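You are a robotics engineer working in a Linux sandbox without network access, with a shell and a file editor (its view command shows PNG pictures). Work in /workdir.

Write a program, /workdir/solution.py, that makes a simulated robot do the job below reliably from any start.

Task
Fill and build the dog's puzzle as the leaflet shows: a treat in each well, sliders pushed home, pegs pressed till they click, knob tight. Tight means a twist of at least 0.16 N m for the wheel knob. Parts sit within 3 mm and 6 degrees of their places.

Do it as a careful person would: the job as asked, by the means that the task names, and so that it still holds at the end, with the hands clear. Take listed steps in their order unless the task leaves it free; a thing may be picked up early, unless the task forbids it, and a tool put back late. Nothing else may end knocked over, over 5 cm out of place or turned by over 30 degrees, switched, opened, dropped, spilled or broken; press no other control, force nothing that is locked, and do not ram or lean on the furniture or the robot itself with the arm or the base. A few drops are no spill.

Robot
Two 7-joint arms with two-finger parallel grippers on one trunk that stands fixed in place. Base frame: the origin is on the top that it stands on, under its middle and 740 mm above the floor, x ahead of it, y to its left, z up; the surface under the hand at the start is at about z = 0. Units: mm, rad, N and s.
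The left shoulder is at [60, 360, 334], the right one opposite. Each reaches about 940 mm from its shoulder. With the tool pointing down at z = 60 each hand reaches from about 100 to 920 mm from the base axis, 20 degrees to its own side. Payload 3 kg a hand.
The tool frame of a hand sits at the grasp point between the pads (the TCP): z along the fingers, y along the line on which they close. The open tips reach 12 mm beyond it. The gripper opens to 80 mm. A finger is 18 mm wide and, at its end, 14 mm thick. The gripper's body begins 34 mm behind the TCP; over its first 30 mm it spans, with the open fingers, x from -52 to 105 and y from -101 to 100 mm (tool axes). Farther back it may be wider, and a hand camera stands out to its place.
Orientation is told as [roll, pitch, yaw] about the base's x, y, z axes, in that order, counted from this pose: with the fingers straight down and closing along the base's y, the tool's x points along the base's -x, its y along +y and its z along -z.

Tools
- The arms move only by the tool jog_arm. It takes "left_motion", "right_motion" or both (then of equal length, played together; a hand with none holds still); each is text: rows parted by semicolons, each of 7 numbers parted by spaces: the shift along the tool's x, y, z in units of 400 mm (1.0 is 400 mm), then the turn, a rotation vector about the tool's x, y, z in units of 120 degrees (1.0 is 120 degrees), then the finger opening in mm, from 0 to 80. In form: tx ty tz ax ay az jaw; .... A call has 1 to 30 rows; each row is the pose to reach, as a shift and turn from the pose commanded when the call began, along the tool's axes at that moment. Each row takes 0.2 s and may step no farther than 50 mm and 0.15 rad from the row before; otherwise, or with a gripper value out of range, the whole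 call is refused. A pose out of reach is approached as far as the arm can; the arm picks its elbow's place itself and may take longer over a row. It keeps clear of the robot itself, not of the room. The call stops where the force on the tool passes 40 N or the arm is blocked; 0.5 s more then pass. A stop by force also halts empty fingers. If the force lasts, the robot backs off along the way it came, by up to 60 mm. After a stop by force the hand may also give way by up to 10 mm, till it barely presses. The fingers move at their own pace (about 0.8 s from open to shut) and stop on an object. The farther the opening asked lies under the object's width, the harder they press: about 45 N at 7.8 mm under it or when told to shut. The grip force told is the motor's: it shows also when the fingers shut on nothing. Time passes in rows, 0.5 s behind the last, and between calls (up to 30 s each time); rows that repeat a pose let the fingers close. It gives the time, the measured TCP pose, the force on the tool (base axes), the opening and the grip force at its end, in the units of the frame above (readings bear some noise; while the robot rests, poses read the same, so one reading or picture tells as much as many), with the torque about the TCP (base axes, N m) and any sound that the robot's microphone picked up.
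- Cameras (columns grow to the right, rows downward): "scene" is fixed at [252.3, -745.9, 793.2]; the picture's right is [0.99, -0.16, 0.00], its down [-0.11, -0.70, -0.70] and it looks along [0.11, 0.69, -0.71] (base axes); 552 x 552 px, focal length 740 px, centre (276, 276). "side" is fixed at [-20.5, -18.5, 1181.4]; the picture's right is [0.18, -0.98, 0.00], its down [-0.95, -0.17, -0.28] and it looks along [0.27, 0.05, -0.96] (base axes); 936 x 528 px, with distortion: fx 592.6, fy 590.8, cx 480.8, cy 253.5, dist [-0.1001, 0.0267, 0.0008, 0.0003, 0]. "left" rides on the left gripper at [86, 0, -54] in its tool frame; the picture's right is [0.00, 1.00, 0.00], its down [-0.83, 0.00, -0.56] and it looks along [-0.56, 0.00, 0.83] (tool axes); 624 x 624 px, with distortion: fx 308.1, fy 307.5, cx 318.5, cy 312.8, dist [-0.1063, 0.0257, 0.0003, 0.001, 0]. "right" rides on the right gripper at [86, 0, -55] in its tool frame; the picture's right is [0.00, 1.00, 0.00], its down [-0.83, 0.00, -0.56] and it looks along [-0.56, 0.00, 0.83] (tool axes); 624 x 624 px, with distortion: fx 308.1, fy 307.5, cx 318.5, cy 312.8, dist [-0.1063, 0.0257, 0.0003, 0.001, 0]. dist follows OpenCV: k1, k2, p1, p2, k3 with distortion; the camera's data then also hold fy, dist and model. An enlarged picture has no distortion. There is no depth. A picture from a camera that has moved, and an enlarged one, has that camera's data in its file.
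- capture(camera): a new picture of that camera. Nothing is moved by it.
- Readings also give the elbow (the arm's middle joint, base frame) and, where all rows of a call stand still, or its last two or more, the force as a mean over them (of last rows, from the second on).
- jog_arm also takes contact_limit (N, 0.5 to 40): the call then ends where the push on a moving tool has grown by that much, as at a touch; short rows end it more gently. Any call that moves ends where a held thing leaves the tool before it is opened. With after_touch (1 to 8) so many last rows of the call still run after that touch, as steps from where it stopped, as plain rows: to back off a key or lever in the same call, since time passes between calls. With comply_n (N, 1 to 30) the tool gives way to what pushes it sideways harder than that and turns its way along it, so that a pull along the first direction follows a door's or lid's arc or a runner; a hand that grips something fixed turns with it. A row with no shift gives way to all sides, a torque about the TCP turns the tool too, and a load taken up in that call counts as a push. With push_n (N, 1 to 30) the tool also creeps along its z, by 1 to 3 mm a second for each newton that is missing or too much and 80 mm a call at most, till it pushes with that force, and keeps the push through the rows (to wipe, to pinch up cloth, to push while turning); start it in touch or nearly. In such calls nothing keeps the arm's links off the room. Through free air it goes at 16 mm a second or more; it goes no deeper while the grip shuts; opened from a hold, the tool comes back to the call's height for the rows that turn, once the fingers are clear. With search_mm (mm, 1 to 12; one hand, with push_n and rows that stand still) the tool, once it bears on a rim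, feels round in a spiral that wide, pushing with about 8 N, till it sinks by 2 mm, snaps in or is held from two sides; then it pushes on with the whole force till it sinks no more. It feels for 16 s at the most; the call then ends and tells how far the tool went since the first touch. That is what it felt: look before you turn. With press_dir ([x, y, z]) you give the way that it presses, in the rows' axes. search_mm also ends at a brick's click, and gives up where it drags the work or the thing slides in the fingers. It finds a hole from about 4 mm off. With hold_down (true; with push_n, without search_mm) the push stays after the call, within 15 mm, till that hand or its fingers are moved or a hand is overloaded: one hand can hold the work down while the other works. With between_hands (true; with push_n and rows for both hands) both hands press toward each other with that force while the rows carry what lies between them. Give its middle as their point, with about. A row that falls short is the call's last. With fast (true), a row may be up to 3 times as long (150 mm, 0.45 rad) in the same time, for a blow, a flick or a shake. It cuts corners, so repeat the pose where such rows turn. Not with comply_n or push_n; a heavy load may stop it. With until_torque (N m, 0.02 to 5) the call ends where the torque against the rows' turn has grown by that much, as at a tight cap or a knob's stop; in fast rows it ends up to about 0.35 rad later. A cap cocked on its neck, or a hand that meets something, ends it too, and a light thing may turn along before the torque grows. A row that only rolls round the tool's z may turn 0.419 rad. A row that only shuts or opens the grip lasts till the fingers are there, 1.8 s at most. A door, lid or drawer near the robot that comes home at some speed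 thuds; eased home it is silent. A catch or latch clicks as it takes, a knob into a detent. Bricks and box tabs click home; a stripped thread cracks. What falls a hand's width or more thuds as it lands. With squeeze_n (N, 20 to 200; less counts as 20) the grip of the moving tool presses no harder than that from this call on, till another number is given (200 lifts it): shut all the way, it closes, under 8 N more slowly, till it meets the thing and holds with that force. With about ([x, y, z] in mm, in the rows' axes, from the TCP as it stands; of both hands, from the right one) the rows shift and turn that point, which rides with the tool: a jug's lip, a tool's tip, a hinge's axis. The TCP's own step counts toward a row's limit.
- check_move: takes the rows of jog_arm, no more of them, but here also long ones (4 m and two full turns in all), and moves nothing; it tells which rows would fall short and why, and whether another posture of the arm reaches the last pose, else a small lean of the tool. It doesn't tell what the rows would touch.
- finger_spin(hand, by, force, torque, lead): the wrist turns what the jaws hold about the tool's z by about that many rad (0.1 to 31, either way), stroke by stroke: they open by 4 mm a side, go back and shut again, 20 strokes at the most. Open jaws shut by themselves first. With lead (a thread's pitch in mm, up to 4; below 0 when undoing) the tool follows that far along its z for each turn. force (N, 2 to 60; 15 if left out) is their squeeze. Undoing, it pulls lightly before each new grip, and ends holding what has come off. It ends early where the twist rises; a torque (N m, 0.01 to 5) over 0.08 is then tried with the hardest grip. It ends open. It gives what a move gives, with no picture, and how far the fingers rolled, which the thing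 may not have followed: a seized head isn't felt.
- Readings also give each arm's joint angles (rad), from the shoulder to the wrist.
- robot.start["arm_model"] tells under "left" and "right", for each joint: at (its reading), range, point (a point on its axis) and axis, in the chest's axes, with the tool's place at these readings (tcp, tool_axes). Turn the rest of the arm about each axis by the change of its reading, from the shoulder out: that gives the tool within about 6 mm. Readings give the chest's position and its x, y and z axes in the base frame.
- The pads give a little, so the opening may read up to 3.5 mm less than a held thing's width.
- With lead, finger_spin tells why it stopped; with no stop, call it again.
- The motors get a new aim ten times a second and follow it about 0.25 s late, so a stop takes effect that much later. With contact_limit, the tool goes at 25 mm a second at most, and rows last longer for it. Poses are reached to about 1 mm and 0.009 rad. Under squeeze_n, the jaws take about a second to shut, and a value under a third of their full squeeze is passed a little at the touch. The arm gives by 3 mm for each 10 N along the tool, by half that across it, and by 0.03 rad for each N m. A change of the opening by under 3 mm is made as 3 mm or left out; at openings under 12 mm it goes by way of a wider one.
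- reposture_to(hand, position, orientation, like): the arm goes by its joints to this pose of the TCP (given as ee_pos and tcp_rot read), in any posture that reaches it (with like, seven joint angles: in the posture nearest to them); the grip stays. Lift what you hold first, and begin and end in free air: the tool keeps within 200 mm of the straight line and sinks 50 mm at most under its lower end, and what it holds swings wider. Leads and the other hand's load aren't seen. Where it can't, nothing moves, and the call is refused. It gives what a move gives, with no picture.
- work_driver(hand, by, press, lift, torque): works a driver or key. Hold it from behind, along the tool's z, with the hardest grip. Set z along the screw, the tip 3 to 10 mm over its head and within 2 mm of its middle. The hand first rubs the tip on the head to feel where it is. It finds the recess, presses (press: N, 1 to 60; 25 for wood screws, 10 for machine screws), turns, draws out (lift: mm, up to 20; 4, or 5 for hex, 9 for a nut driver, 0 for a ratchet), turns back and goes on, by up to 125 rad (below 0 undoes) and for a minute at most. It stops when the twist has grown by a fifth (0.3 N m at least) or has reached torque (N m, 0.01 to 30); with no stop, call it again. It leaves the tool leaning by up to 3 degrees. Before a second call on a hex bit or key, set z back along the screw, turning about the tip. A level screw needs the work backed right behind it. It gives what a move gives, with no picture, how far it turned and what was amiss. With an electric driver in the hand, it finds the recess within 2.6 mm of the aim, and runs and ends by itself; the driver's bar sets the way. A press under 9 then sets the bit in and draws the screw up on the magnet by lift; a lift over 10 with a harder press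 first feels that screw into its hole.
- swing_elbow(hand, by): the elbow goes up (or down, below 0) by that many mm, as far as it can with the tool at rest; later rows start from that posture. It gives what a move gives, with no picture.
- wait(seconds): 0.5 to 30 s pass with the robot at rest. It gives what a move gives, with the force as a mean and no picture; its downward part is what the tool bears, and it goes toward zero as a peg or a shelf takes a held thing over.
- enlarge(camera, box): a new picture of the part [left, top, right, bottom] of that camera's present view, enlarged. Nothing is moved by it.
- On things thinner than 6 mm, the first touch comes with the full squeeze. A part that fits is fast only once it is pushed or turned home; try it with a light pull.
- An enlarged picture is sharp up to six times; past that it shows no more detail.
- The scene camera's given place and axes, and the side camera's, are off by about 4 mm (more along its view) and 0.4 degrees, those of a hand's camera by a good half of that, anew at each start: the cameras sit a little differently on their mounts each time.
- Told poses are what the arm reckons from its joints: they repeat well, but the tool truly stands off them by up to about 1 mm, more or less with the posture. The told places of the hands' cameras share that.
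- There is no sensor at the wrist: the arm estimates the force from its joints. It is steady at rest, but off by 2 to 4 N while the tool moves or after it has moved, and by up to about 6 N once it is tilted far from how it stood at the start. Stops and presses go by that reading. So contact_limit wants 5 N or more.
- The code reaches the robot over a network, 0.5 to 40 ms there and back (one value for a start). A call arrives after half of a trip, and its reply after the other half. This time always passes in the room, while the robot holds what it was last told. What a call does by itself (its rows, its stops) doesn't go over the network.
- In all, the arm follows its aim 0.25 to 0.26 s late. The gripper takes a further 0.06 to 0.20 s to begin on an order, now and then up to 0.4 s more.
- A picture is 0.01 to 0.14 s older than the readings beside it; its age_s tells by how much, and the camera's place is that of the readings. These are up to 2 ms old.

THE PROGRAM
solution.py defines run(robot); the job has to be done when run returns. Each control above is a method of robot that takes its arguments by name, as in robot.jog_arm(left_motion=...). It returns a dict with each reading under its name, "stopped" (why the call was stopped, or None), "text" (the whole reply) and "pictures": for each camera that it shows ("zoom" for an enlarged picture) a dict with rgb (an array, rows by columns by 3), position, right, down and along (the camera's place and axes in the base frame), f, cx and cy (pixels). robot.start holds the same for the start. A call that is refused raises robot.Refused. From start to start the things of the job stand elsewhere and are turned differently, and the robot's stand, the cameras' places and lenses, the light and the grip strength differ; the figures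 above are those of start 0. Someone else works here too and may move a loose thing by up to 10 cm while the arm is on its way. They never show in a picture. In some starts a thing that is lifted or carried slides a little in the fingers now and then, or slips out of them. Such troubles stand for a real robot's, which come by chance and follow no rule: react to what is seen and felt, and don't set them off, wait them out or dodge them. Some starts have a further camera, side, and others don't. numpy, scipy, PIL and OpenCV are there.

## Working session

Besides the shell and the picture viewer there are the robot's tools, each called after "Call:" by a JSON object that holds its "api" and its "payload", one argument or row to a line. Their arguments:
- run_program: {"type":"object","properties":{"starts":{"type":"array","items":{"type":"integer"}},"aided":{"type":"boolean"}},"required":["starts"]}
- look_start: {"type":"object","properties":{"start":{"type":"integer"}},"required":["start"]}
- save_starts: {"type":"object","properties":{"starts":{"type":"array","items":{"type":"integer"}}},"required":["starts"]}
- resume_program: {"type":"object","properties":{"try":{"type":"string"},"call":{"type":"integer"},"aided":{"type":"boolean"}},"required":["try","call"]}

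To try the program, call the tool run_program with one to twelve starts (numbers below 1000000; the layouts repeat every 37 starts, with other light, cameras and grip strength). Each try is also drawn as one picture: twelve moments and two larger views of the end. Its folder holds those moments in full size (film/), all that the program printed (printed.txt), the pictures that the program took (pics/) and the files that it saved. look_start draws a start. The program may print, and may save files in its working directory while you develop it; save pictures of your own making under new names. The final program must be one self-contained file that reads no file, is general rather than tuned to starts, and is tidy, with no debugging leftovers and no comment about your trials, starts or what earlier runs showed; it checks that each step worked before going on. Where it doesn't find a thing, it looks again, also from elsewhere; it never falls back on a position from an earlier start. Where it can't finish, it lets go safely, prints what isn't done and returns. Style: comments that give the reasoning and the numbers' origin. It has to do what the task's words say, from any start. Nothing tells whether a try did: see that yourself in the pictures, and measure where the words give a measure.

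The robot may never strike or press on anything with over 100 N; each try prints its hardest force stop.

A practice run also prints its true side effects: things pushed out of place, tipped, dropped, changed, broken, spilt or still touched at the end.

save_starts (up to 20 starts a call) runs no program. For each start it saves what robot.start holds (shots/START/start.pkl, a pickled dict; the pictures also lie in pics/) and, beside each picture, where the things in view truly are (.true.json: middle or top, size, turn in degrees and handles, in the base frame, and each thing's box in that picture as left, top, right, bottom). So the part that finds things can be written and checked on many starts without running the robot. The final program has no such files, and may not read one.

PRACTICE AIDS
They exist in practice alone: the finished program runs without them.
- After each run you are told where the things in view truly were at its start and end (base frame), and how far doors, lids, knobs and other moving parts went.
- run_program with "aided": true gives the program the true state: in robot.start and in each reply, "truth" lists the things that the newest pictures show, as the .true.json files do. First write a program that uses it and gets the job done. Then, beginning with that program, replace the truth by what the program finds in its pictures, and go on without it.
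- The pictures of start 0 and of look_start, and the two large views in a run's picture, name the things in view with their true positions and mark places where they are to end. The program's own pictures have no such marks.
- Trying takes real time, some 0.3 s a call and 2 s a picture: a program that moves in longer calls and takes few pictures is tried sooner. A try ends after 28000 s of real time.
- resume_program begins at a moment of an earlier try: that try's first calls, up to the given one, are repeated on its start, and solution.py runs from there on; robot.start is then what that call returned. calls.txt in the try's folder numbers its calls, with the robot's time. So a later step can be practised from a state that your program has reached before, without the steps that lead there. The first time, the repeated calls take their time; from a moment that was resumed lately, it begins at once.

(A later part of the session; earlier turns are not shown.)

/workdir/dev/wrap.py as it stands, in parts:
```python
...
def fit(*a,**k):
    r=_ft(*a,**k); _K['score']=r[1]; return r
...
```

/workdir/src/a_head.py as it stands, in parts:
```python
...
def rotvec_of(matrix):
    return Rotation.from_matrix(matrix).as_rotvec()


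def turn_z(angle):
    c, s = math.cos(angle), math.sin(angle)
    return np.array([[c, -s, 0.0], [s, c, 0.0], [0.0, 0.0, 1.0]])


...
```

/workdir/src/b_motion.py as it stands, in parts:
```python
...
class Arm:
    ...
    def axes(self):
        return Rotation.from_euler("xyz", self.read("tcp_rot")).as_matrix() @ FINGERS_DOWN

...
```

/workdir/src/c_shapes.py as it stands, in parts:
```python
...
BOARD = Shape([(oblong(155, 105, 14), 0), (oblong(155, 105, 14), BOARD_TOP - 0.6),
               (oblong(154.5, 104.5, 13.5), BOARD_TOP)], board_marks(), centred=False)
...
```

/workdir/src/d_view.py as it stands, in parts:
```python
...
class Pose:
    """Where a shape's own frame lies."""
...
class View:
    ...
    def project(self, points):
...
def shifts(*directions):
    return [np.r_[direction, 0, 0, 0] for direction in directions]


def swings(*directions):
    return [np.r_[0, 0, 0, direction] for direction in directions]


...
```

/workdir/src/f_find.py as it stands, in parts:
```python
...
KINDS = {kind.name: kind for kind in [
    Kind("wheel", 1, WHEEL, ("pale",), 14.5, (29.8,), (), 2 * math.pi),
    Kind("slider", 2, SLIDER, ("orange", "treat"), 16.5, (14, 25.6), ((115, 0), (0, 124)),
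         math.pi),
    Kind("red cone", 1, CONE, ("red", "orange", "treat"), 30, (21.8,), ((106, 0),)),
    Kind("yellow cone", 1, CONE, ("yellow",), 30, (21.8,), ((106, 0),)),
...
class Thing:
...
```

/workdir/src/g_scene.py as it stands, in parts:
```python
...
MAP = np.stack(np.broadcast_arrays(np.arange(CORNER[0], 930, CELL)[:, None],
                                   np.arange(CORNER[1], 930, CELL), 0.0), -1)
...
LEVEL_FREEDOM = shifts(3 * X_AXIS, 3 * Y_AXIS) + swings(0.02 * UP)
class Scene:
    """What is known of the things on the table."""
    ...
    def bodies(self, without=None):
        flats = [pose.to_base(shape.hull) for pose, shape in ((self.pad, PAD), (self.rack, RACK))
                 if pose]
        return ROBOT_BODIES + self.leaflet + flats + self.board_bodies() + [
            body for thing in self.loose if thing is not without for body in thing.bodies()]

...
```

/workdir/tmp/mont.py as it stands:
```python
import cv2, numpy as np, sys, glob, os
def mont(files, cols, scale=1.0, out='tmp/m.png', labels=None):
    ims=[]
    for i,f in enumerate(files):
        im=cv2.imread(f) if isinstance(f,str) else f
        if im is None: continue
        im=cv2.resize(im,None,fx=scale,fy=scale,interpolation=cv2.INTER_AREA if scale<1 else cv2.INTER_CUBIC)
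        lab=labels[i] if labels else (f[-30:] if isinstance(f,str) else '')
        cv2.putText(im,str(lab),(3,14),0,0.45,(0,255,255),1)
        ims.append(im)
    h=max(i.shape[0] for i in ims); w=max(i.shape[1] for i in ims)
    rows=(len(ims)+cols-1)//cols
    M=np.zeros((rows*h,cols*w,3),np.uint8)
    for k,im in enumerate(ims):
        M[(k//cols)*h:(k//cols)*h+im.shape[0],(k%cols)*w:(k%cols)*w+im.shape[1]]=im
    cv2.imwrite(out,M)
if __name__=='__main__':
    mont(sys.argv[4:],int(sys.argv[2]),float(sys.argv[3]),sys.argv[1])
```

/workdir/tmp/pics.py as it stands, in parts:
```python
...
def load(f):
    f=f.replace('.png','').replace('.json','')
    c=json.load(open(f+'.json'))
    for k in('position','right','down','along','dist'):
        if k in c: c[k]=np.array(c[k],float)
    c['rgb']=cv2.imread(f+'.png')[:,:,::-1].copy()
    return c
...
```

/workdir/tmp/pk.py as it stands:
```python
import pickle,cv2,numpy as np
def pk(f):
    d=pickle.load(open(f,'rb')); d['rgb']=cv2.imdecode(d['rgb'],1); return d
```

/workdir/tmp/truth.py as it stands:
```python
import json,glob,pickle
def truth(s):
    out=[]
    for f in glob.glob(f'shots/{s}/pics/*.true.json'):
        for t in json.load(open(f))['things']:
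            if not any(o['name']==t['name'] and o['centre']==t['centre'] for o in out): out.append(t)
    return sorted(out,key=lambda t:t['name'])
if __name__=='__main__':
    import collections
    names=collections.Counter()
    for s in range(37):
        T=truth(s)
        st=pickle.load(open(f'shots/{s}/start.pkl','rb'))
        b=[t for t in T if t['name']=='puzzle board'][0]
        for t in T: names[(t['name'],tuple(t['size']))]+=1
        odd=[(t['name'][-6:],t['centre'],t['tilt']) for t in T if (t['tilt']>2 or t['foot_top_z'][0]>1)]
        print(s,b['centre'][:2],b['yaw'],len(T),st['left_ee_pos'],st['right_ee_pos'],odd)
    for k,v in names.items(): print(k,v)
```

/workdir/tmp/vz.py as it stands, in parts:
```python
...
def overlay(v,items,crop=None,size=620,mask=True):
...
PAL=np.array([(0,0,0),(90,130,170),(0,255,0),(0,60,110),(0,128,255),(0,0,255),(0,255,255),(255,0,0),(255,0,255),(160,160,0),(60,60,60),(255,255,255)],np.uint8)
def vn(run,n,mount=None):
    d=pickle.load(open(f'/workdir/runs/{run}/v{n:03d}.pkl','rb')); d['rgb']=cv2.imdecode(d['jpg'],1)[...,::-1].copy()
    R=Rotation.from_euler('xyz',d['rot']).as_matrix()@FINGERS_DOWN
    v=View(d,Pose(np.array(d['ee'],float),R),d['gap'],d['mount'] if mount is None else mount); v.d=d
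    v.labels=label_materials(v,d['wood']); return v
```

```bash
cd /workdir; for s in 0 9 17 20; do echo == $s; cut -c1-200 runs/018_start$s/log.txt | sed 's/  */ /g'; done
```

```text
== 0
[ 3.4] board [1, 2] [390.2, 16.3] 92.03 score 0.37 moved [0.2, -1.7] [([388.0, 20.0, 37.0], -90.0, 0)]
[ 3.4] board [1, 2] [385.3, 14.2] -89.98 score 0.53 moved [-4.7, -3.8] [([388.0, 20.0, 37.0], -90.0, 0)]
[ 12.6] calibrated left [-1.9, 2.3, 1.6] [-0.05, -0.11, -0.08] [386.5, 19.7, 0.0] yaw -89.7 tilt 0 dir 0
[ 22.6] calibrated right [1.3, -0.7, 2.4] [0.02, 0.03, 0.04] [389.1, 20.8, 0.0] yaw -89.9 tilt 0 dir 0
[ 27.4] locate v10 wheel [654.0, -72.0, 11.0] -> None 0.2s
[ 27.4] locate v11 wheel [696.0, 150.0, 11.0] -> None 0.1s
[ 27.4] locate v12 wheel [804.0, 54.0, 11.0] -> None 0.1s
[ 27.4] locate v13 slider [537.0, -75.0, 13.5] -> [539.2, -67.1, 13.5] yaw 11.1 tilt 0 dir 0 0.69 0.96 [([537.0, -69.0, 14.0], -169.0, 0)] 0.1s
[ 27.4] locate v14 slider [381.0, -198.0, 13.5] -> [380.9, -192.9, 13.5] yaw 78.1 tilt 0 dir 0 0.57 0.96 [([378.0, -194.0, 14.0], 78.0, 0)] 0.1s
[ 27.4] locate v15 red cone [552.0, -333.0, 20.5] -> [557.4, -330.8, 20.5] yaw 0.0 tilt 0 dir 0 0.8 0.95 [([555.0, -332.0, 21.0], 95.0, 0)] 0.1s
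[ 27.4] locate v16 yellow cone [540.0, -207.0, 20.5] -> [539.8, -208.1, 29.2] yaw 0.0 tilt 0 dir 0 0.79 0.94 [([538.0, -207.0, 21.0], 9.0, 0)] 0.0s
[ 27.4] locate v17 blue cone [300.0, -321.0, 20.5] -> [299.3, -318.6, 20.5] yaw 0.0 tilt 0 dir 0 0.76 0.76 [([296.0, -319.0, 21.0], 71.0, 0)] 0.1s
[ 27.4] locate v18 knob [834.0, 105.0, 9.5] -> None 0.1s
[ 27.4] locate v19 treat [570.0, 72.0, 7.5] -> [571.8, 73.9, 7.5] yaw 0.0 tilt 0 dir 0 0.82 0.94 [([570.0, 72.0, 8.0], 163.0, 0)] 0.1s
[ 27.4] locate v20 treat [234.0, 54.0, 7.5] -> [236.0, 53.9, 7.5] yaw 0.0 tilt 0 dir 0 0.7 0.81 [([234.0, 54.0, 8.0], 79.0, 0)] 0.2s
[ 27.4] locate v21 treat [213.0, 102.0, 7.5] -> [215.6, 102.1, 7.5] yaw 0.0 tilt 0 dir 0 0.75 0.81 [([214.0, 102.0, 8.0], 12.0, 0)] 0.2s
[ 27.4] locate v22 peg [234.0, -567.0, 16.0] -> None 0.1s
[ 27.4] locate v23 peg [168.0, -480.0, 16.0] -> None 0.0s
[ 27.4] locate v24 peg [348.0, -255.0, 16.0] -> [352.2, -259.1, 9.0] yaw -142.4 tilt 90 dir 128 0.44 0.86 [] 0.1s
[ 27.4] locate v25 peg [204.0, -90.0, 16.0] -> [203.5, -84.5, 9.0] yaw -47.0 tilt 90 dir -137 0.81 0.88 [] 0.1s
[ 27.4] locate v26 collar [666.0, 81.0, 4.5] -> None 0.1s
[ 27.4] locate v27 collar [651.0, -21.0, 4.5] -> None 0.0s
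[ 27.4] locate v28 collar [825.0, 222.0, 4.5] -> [829.0, 228.0, 12.0] yaw 76.6 tilt 90 dir -13 0.65 0.63 [([575.0, 531.0, 5.0], -65.0, 0)] 0.1s
[ 33.5] locate v30 treat [474.2, -302.9, 27.5] -> None 0.2s
[ 33.5] locate v31 treat [471.4, -225.8, 27.5] -> None 0.2s
[ 33.5] locate v32 treat [485.7, -222.9, 27.5] -> None 0.2s
[ 33.5] locate v33 treat [495.0, -237.0, 7.5] -> None 0.2s
[ 33.5] locate v34 treat [468.5, -202.9, 27.5] -> [470.1, -204.7, 31.5] yaw -89.3 tilt 97 dir -179 0.57 0.48 [([570.0, 72.0, 8.0], 163.0, 0)] 0.3s
[ 39.5] locate v36 wheel [480.0, 264.0, 11.0] -> [478.9, 262.8, 19.7] yaw -85.1 tilt 0 dir 0 0.6 0.96 [([479.0, 261.0, 11.0], -86.0, 0)] 0.2s
[ 39.5] locate v37 knob [597.0, 396.0, 9.5] -> [595.8, 396.1, 9.5] yaw 0.0 tilt 0 dir 0 0.77 0.96 [] 0.0s
[ 39.5] locate v38 treat [138.0, 261.0, 7.5] -> [138.0, 260.2, 7.5] yaw 0.0 tilt 0 dir 0 0.75 0.91 [([138.0, 262.0, 8.0], -97.0, 0)] 0.1s
[ 39.5] locate v39 treat [564.0, 261.0, 7.5] -> [564.6, 262.6, 7.5] yaw 0.0 tilt 0 dir 0 0.84 0.94 [([565.0, 263.0, 8.0], 44.0, 0)] 0.1s
[ 39.5] locate v40 treat [477.0, 378.0, 7.5] -> [477.9, 378.2, 7.5] yaw 0.0 tilt 0 dir 0 0.83 0.95 [([479.0, 378.0, 8.0], -174.0, 0)] 0.1s
[ 39.5] locate v41 treat [186.0, 342.0, 7.5] -> [183.2, 341.9, 7.5] yaw 0.0 tilt 0 dir 0 0.74 0.96 [([184.0, 343.0, 8.0], -36.0, 0)] 0.1s
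[ 42.2] missing {}
missing {}
[ 42.2] end
== 9
[ 4.4] board [1, 2] [321.7, 161.4] -1.28 score 0.3 moved [-2.3, -0.6] [([326.0, 163.0, 37.0], 179.0, 0)]
[ 4.4] board [1, 2] [321.2, 160.8] 178.84 score 0.65 moved [-2.8, -1.2] [([326.0, 163.0, 37.0], 179.0, 0)]
[ 13.5] calibrated left [-2.8, 1.4, 2.6] [-0.01, -0.15, 0.02] [326.0, 163.1, 0.0] yaw 178.9 tilt 0 dir 0
[ 24.4] calibrated right [3.3, -0.6, -1.0] [0.26, -0.34, -0.07] [325.6, 161.4, 0.0] yaw 179.2 tilt 0 dir 0
[ 28.4] locate v10 slider [384.0, -120.0, 13.5] -> [382.5, -111.3, 13.5] yaw 164.1 tilt 0 dir 0 0.58 0.98 [([382.0, -109.0, 14.0], 164.0, 0)] 0.2s
[ 28.4] locate v11 slider [177.0, -228.0, 13.5] -> [178.1, -225.3, 22.2] yaw 121.7 tilt 0 dir 0 0.54 0.93 [([172.0, -220.0, 14.0], 122.0, 0)] 0.2s
[ 28.4] locate v12 red cone [276.0, -144.0, 20.5] -> [272.8, -138.1, 20.5] yaw 0.0 tilt 0 dir 0 0.68 0.96 [([272.0, -136.0, 21.0], -176.0, 0)] 0.1s
[ 28.4] locate v13 yellow cone [237.0, -63.0, 20.5] -> [232.7, -54.2, 20.5] yaw 0.0 tilt 0 dir 0 0.69 0.91 [([232.0, -52.0, 21.0], -51.0, 0)] 0.0s
[ 28.4] locate v14 blue cone [321.0, -237.0, 20.5] -> [321.2, -232.1, 20.5] yaw 0.0 tilt 0 dir 0 0.78 0.79 [([320.0, -230.0, 21.0], 39.0, 0)] 0.1s
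[ 28.4] locate v15 treat [594.0, 135.0, 7.5] -> [595.3, 138.6, 7.5] yaw 0.0 tilt 0 dir 0 0.75 0.91 [([595.0, 140.0, 8.0], 172.0, 0)] 0.1s
[ 28.4] locate v16 peg [480.0, -162.0, 16.0] -> [483.4, -161.8, 17.7] yaw -113.1 tilt 90 dir 157 0.7 0.93 [] 0.1s
[ 28.4] locate v17 peg [534.0, 72.0, 16.0] -> [532.8, 75.0, 17.7] yaw 37.7 tilt 90 dir -52 0.8 0.94 [] 0.1s
[ 37.2] locate v20 wheel [462.0, 414.0, 11.0] -> [463.8, 415.2, 11.0] yaw -94.0 tilt 0 dir 0 0.55 0.97 [([463.0, 415.0, 11.0], -93.0, 0)] 0.1s
[ 37.2] locate v21 knob [528.0, 534.0, 9.5] -> [530.0, 534.9, 9.5] yaw 0.0 tilt 0 dir 0 0.79 0.97 [] 0.1s
[ 37.2] locate v22 treat [546.0, 285.0, 7.5] -> [545.9, 286.1, 7.5] yaw 0.0 tilt 0 dir 0 0.83 0.94 [([546.0, 286.0, 8.0], -52.0, 0)] 0.1s
[ 37.2] locate v23 treat [561.0, 399.0, 7.5] -> [561.6, 399.1, 7.5] yaw 0.0 tilt 0 dir 0 0.85 0.93 [([561.0, 399.0, 8.0], 117.0, 0)] 0.1s
[ 37.2] locate v24 treat [393.0, 501.0, 7.5] -> [393.6, 501.8, 7.5] yaw 0.0 tilt 0 dir 0 0.81 0.94 [([393.0, 501.0, 8.0], -24.0, 0)] 0.1s
[ 37.2] locate v25 treat [363.0, 387.0, 7.5] -> [362.4, 387.8, 11.4] yaw 2.5 tilt 30 dir -81 0.81 0.93 [([362.0, 387.0, 11.0], 176.0, 30)] 0.1s
[ 37.2] locate v26 treat [429.0, 708.0, 7.5] -> [427.4, 706.0, 7.5] yaw 0.0 tilt 0 dir 0 0.8 0.96 [([425.0, 705.0, 8.0], 89.0, 0)] 0.1s
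[ 37.2] locate v27 treat [405.0, 621.0, 7.5] -> [407.0, 619.5, 7.5] yaw 0.0 tilt 0 dir 0 0.79 0.96 [([405.0, 619.0, 8.0], 10.0, 0)] 0.1s
[ 37.2] locate v28 treat [282.7, 431.0, 16.2] -> [278.6, 433.6, 7.5] yaw 0.0 tilt 0 dir 0 0.81 0.93 [([281.0, 431.0, 16.0], -79.0, 0)] 0.1s
[ 37.2] locate v29 collar [555.0, 636.0, 4.5] -> [557.3, 636.2, 4.5] yaw 0.0 tilt 0 dir 0 0.8 0.75 [([555.0, 636.0, 5.0], 129.0, 0)] 0.1s
[ 41.1] missing {}
missing {}
[ 41.1] end
== 17
[ 2.3] board [1, 2] [266.4, -166.3] 5.01 score 0.32 moved [-0.6, 1.7] [([274.0, -168.0, 37.0], -176.0, 0)]
[ 2.3] board [1, 2] [267.5, -166.5] -175.99 score 0.53 moved [0.5, 1.5] [([274.0, -168.0, 37.0], -176.0, 0)]
[ 10.6] calibrated left [-1.8, 0.6, -1.1] [1.13, 0.49, -1.51] [271.3, -166.0, 0.0] yaw -174.3 tilt 0 dir 0
[ 18.4] calibrated right [-2.1, 0.1, 4.1] [0.06, -0.49, -0.06] [273.5, -167.8, 0.0] yaw -175.6 tilt 0 dir 0
[ 22.3] locate v10 wheel [465.0, 51.0, 11.0] -> [465.9, 50.1, 19.7] yaw -94.3 tilt 0 dir 0 0.65 0.95 [([467.0, 56.0, 11.0], -95.0, 0)] 0.2s
[ 22.3] locate v11 slider [510.0, -162.0, 13.5] -> [513.2, -156.1, 13.5] yaw 156.6 tilt 0 dir 0 0.76 0.96 [([512.0, -157.0, 14.0], 156.0, 0)] 0.1s
[ 22.3] locate v12 slider [288.0, -348.1, 13.5] -> [285.8, -344.4, 13.5] yaw 76.7 tilt 0 dir 0 0.71 0.95 [([284.0, -344.0, 14.0], -104.0, 0)] 0.1s
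[ 22.3] locate v13 red cone [651.0, -381.0, 20.5] -> [651.1, -382.0, 29.2] yaw 0.0 tilt 0 dir 0 0.77 0.94 [([652.0, -383.0, 21.0], 137.0, 0)] 0.1s
[ 22.3] locate v14 yellow cone [540.0, -327.0, 20.5] -> [543.0, -327.7, 29.2] yaw 0.0 tilt 0 dir 0 0.76 0.93 [([543.0, -328.0, 21.0], -6.0, 0)] 0.1s
[ 22.3] locate v15 blue cone [324.0, -411.1, 20.5] -> [322.4, -410.2, 20.5] yaw 0.0 tilt 0 dir 0 0.78 0.8 [([321.0, -410.0, 21.0], 156.0, 0)] 0.1s
[ 22.3] locate v16 treat [348.0, 51.0, 7.5] -> [351.1, 49.6, 7.5] yaw 0.0 tilt 0 dir 0 0.76 0.91 [([351.0, 49.0, 8.0], 118.0, 0)] 0.1s
[ 22.3] locate v17 treat [216.0, 96.0, 7.5] -> [221.0, 93.5, 11.0] yaw 0.8 tilt 91 dir -89 0.69 0.82 [([220.0, 94.0, 11.0], -179.0, 90)] 0.2s
[ 22.3] locate v18 peg [447.0, -366.1, 16.0] -> [448.8, -366.7, 9.0] yaw -137.8 tilt 90 dir 132 0.78 0.95 [] 0.1s
[ 22.3] locate v19 peg [366.0, -348.1, 16.0] -> [363.3, -345.3, 9.0] yaw 71.0 tilt 90 dir -19 0.77 0.91 [] 0.1s
[ 22.3] locate v20 collar [399.0, 141.0, 4.5] -> [401.2, 146.0, 4.5] yaw 0.0 tilt 0 dir 0 0.83 0.82 [([401.0, 145.0, 5.0], -117.0, 0)] 0.0s
[ 26.1] locate v22 treat [492.0, -303.0, 7.5] -> None 0.2s
[ 31.4] locate v24 knob [465.0, 369.0, 9.5] -> [465.6, 370.8, 18.2] yaw 0.0 tilt 0 dir 0 0.87 0.96 [] 0.1s
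[ 31.4] locate v25 treat [534.0, 336.0, 7.5] -> [534.8, 335.6, 7.5] yaw 0.0 tilt 0 dir 0 0.83 0.95 [([538.0, 334.0, 8.0], 88.0, 0)] 0.1s
[ 31.4] locate v26 treat [312.0, 357.0, 7.5] -> [310.7, 357.8, 7.5] yaw 0.0 tilt 0 dir 0 0.84 0.96 [([316.0, 363.0, 8.0], -34.0, 0)] 0.1s
[ 31.4] locate v27 treat [198.0, 357.0, 7.5] -> [195.6, 358.8, 7.5] yaw 0.0 tilt 0 dir 0 0.78 0.97 [([202.0, 368.0, 8.0], -2.0, 0)] 0.1s
[ 31.4] locate v28 treat [173.6, 289.5, 16.2] -> [174.9, 289.6, 16.2] yaw 0.0 tilt 0 dir 0 0.76 0.9 [([179.0, 300.0, 16.0], -162.0, 0)] 0.1s
[ 31.4] locate v29 treat [351.0, 426.0, 7.5] -> [348.9, 426.0, 7.5] yaw 0.0 tilt 0 dir 0 0.85 0.95 [([356.0, 430.0, 8.0], 153.0, 0)] 0.1s
[ 31.4] locate v30 treat [528.0, -186.1, 7.5] -> [522.8, -172.1, 11.3] yaw 51.9 tilt 87 dir -38 0.5 0.75 [([351.0, 49.0, 8.0], 118.0, 0)] 0.2s
[ 34.4] missing {}
missing {}
[ 34.4] end
== 20
[ 2.7] board [1, 2] [314.0, -209.0] 94.78 score 0.39 moved [-1.0, 1.0] [([315.0, -210.0, 37.0], -85.0, 0)]
[ 2.7] board [1, 2] [312.6, -209.2] -84.96 score 0.62 moved [-2.4, 0.8] [([315.0, -210.0, 37.0], -85.0, 0)]
[ 12.0] calibrated left [0.7, -0.6, 0.1] [0.06, 0.01, -0.07] [315.6, -209.6, 0.0] yaw -85.1 tilt 0 dir 0
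[ 20.9] calibrated right [1.6, -1.6, -1.2] [-0.09, -0.36, 0.01] [314.3, -209.7, 0.0] yaw -84.9 tilt 0 dir 0
[ 24.7] locate v10 wheel [561.0, 114.0, 11.0] -> [563.2, 113.9, 19.7] yaw 105.7 tilt 0 dir 0 0.66 0.87 [([566.0, 122.0, 11.0], 105.0, 0)] 0.2s
[ 24.7] locate v11 slider [459.0, -513.0, 13.5] -> [463.8, -516.6, 13.5] yaw 12.2 tilt 0 dir 0 0.66 0.94 [([464.0, -517.0, 14.0], -167.0, 0)] 0.1s
[ 24.7] locate v12 red cone [336.0, -453.0, 20.5] -> [333.9, -451.7, 20.5] yaw 0.0 tilt 0 dir 0 0.75 0.97 [([334.0, -452.0, 21.0], -19.0, 0)] 0.1s
[ 24.7] locate v13 yellow cone [264.0, -459.0, 20.5] -> [262.1, -460.5, 20.5] yaw 0.0 tilt 0 dir 0 0.76 0.97 [([262.0, -461.0, 21.0], 28.0, 0)] 0.0s
[ 24.7] locate v14 blue cone [285.0, -573.0, 20.5] -> [286.5, -577.2, 20.5] yaw 0.0 tilt 0 dir 0 0.68 0.83 [([286.0, -577.0, 21.0], 110.0, 0)] 0.2s
[ 24.7] locate v15 knob [390.0, 144.0, 9.5] -> [395.2, 146.4, 18.2] yaw 0.0 tilt 0 dir 0 0.8 0.92 [] 0.0s
[ 24.7] locate v16 treat [381.0, 39.0, 7.5] -> [381.5, 42.0, 7.5] yaw 0.0 tilt 0 dir 0 0.78 0.92 [([382.0, 42.0, 8.0], 82.0, 0)] 0.1s
[ 24.7] locate v17 treat [174.0, 114.1, 7.5] -> [176.0, 112.1, 7.5] yaw 0.0 tilt 0 dir 0 0.68 0.81 [([176.0, 113.0, 8.0], -12.0, 0)] 0.2s
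[ 24.7] locate v18 treat [342.0, 51.0, 7.5] -> [342.5, 48.1, 11.6] yaw 98.2 tilt 98 dir 8 0.63 0.83 [([344.0, 49.0, 11.0], -88.0, 90)] 0.2s
[ 24.7] locate v19 treat [285.5, 49.6, 16.2] -> [283.4, 57.7, 7.5] yaw 0.0 tilt 0 dir 0 0.73 0.85 [([287.0, 51.0, 16.0], -46.0, 0)] 0.2s
[ 24.7] locate v20 treat [183.0, -567.0, 7.5] -> [186.4, -568.9, 11.9] yaw 32.1 tilt 34 dir -54 0.51 0.74 [([287.0, 51.0, 16.0], -46.0, 0)] 0.2s
[ 24.7] locate v21 treat [207.0, -573.0, 7.5] -> [206.6, -572.2, 11.3] yaw -174.4 tilt 29 dir 112 0.54 0.7 [([287.0, 51.0, 16.0], -46.0, 0)] 0.2s
[ 24.7] locate v22 treat [180.0, -594.0, 7.5] -> [184.2, -584.0, 11.2] yaw 149.7 tilt 91 dir 60 0.53 0.75 [([287.0, 51.0, 16.0], -46.0, 0)] 0.2s
[ 24.7] locate v23 treat [204.0, -594.0, 7.5] -> [209.5, -584.8, 18.4] yaw 1.2 tilt 163 dir 130 0.52 0.68 [([287.0, 51.0, 16.0], -46.0, 0)] 0.2s
[ 24.7] locate v24 peg [105.0, -171.0, 16.0] -> [99.7, -169.2, 9.0] yaw 130.1 tilt 90 dir 40 0.8 0.87 [] 0.1s
[ 24.7] locate v25 peg [465.0, -147.0, 16.0] -> [468.7, -156.1, 17.7] yaw -159.7 tilt 90 dir 110 0.74 0.95 [] 0.1s
[ 24.7] locate v26 collar [489.0, -84.0, 4.5] -> [490.0, -83.7, 4.5] yaw 0.0 tilt 0 dir 0 0.76 0.84 [([490.0, -84.0, 5.0], 170.0, 0)] 0.0s
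[ 36.0] missing {'slider': 1}
missing {'slider': 1}
[ 36.0] end
```

```bash
cd /workdir/tmp; cat >> vz.py <<'E'
def load_scene(f):
    d=pickle.load(open(f,'rb')); S=Scene(); P=lambda p:p and Pose(*p)
    S.table=np.unpackbits(d['table'])[:MAP.shape[0]*MAP.shape[1]].reshape(MAP.shape[:2]); S.board,S.pad,S.rack=P(d['board']),P(d['pad']),P(d['rack']); S.leaflet=d['leaflet']
    S.loose=[Thing(KINDS[k],P(p)) for k,p in d['loose']]; S.placed={n:Thing(KINDS[k],P(p)) for n,(k,p) in d['placed'].items()}; S.d=d
    return S
def draw_scene(v,S):
    im=v.rgb[...,::-1].copy()
    for b in S.bodies():
        px=np.clip(v.project(b),-3000,3000).astype(np.int32); cv2.polylines(im,[cv2.convexHull(px)],True,(0,255,0),1)
    return im
E
cat > u2.py <<'E'
from vz import *
ims=[]
for run,ns in(('018_start0',(9,29)),('018_start20',(9,27))):
    S=load_scene(f'/workdir/runs/{run}/scene.pkl')
    for n in ns: ims.append(draw_scene(vn(run,n),S))
for run,n in(('018_start20',20),('018_start0',24)):
    v=vn(run,n); ims+=[np.hstack([cv2.resize(v.rgb[...,::-1],(312,312)),cv2.resize(PAL[v.labels],(312,312))])]
ims[4]=np.vstack(ims[4:]); v=vn('018_start17',5); ims[5]=v.rgb[...,::-1].copy()
mont(ims,3,1,'m1.png')
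E
python3 u2.py
```

```text
(no output)
```

View /workdir/tmp/m1.png

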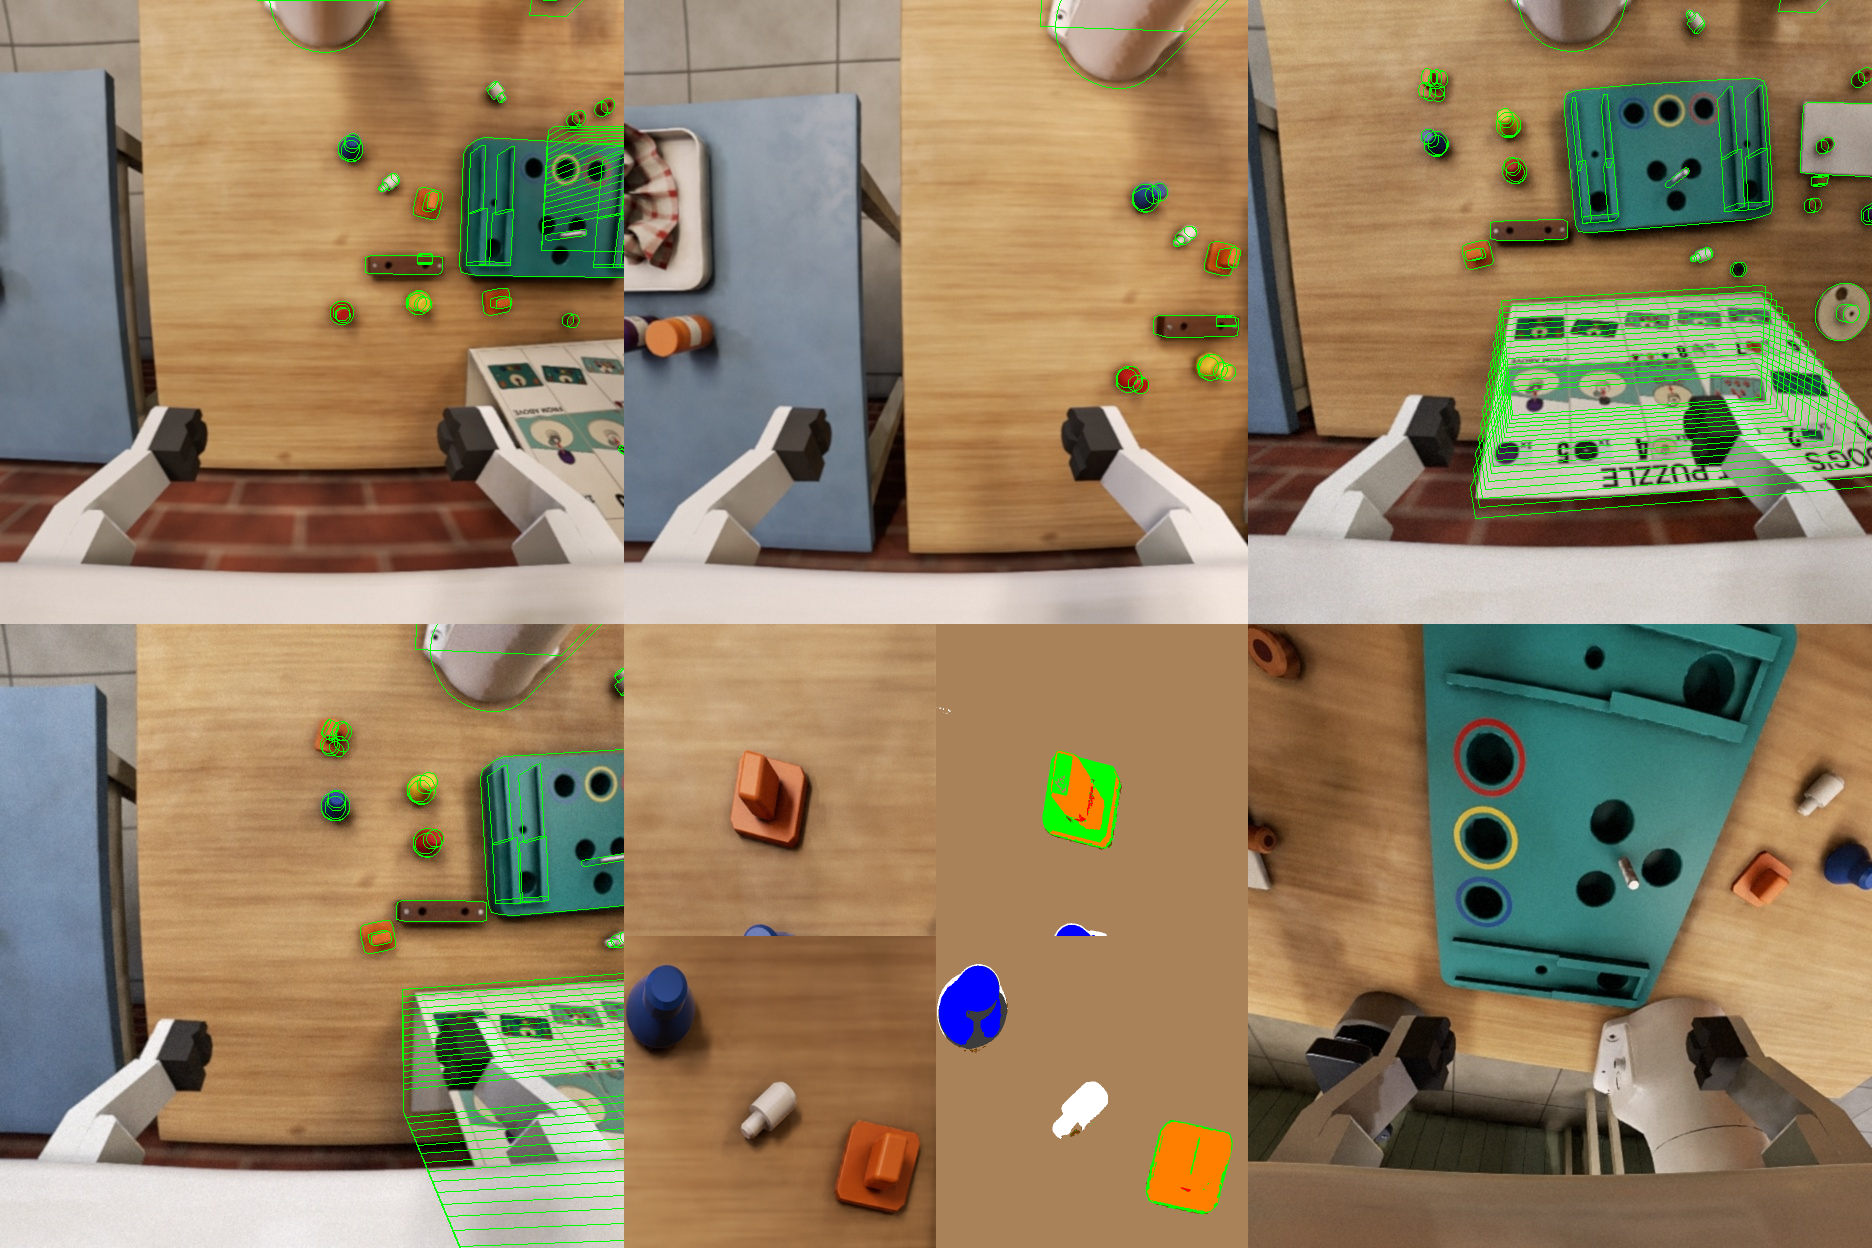

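```bash
cd /workdir/tmp; cat > u3.py <<'E'
from vz import *
run='018_start17'; b=Pose(np.array([267.5,-166.5,0]),turn_z(math.radians(-175.99)))
ims=[]
for n in (3,4,5):
    v=vn(run,n,np.zeros(6))
    for reaches in((9,3),(15,6,2.5)):
        p,s=fit([v],BOARD,b,shifts(*4*np.eye(3))+swings(*0.015*np.eye(3)),reaches); print(n,reaches,p.middle.round(1),np.degrees(rotvec_of(p.axes@b.axes.T)).round(2),round(s,2))
    p,s=fit([v],BOARD,b,LEVEL_FREEDOM,(15,6)); p,s=fit([v],BOARD,p,shifts(*2.5*np.eye(3))+swings(*0.006*np.eye(3)),(5,2));print(n,'two',p.middle.round(1),np.degrees(rotvec_of(p.axes@b.axes.T)).round(2),round(s,2))
L=pickle.load(open('/workdir/runs/018_start0/loc.pkl','rb'))
for n,k,g,fl,kn,r in L:
    if n in(24,25,14,36):
        ims.append(overlay(vn('018_start0',n),[(KINDS[k].shape,Pose(*r))],1.4,460))
mont(ims,4,1,'m1.png')
E
python3 u3.py
```

```text
3 (9, 3) [ 271.4 -166.4    0.4] [0.13 0.17 0.2 ] 0.86
3 (15, 6, 2.5) [ 271.4 -166.5    0.4] [0.14 0.19 0.2 ] 0.86
3 two [ 271.4 -166.4    0.4] [0.13 0.17 0.2 ] 0.86
4 (9, 3) [ 2.757e+02 -1.634e+02 -2.000e-01] [0.2  0.11 0.23] 0.83
4 (15, 6, 2.5) [ 2.757e+02 -1.633e+02 -2.000e-01] [0.17 0.12 0.21] 0.83
4 two [ 2.757e+02 -1.633e+02 -2.000e-01] [0.19 0.1  0.22] 0.83
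5 (9, 3) [ 267.5 -167.8   -0. ] [-0.81 -0.49 -0.13] 0.49
5 (15, 6, 2.5) [ 278.1 -167.4    0.4] [ 0.12 -0.26  0.06] 0.81
5 two [ 2.676e+02 -1.679e+02  2.000e-01] [-0.51 -0.48 -0.21] 0.49
```

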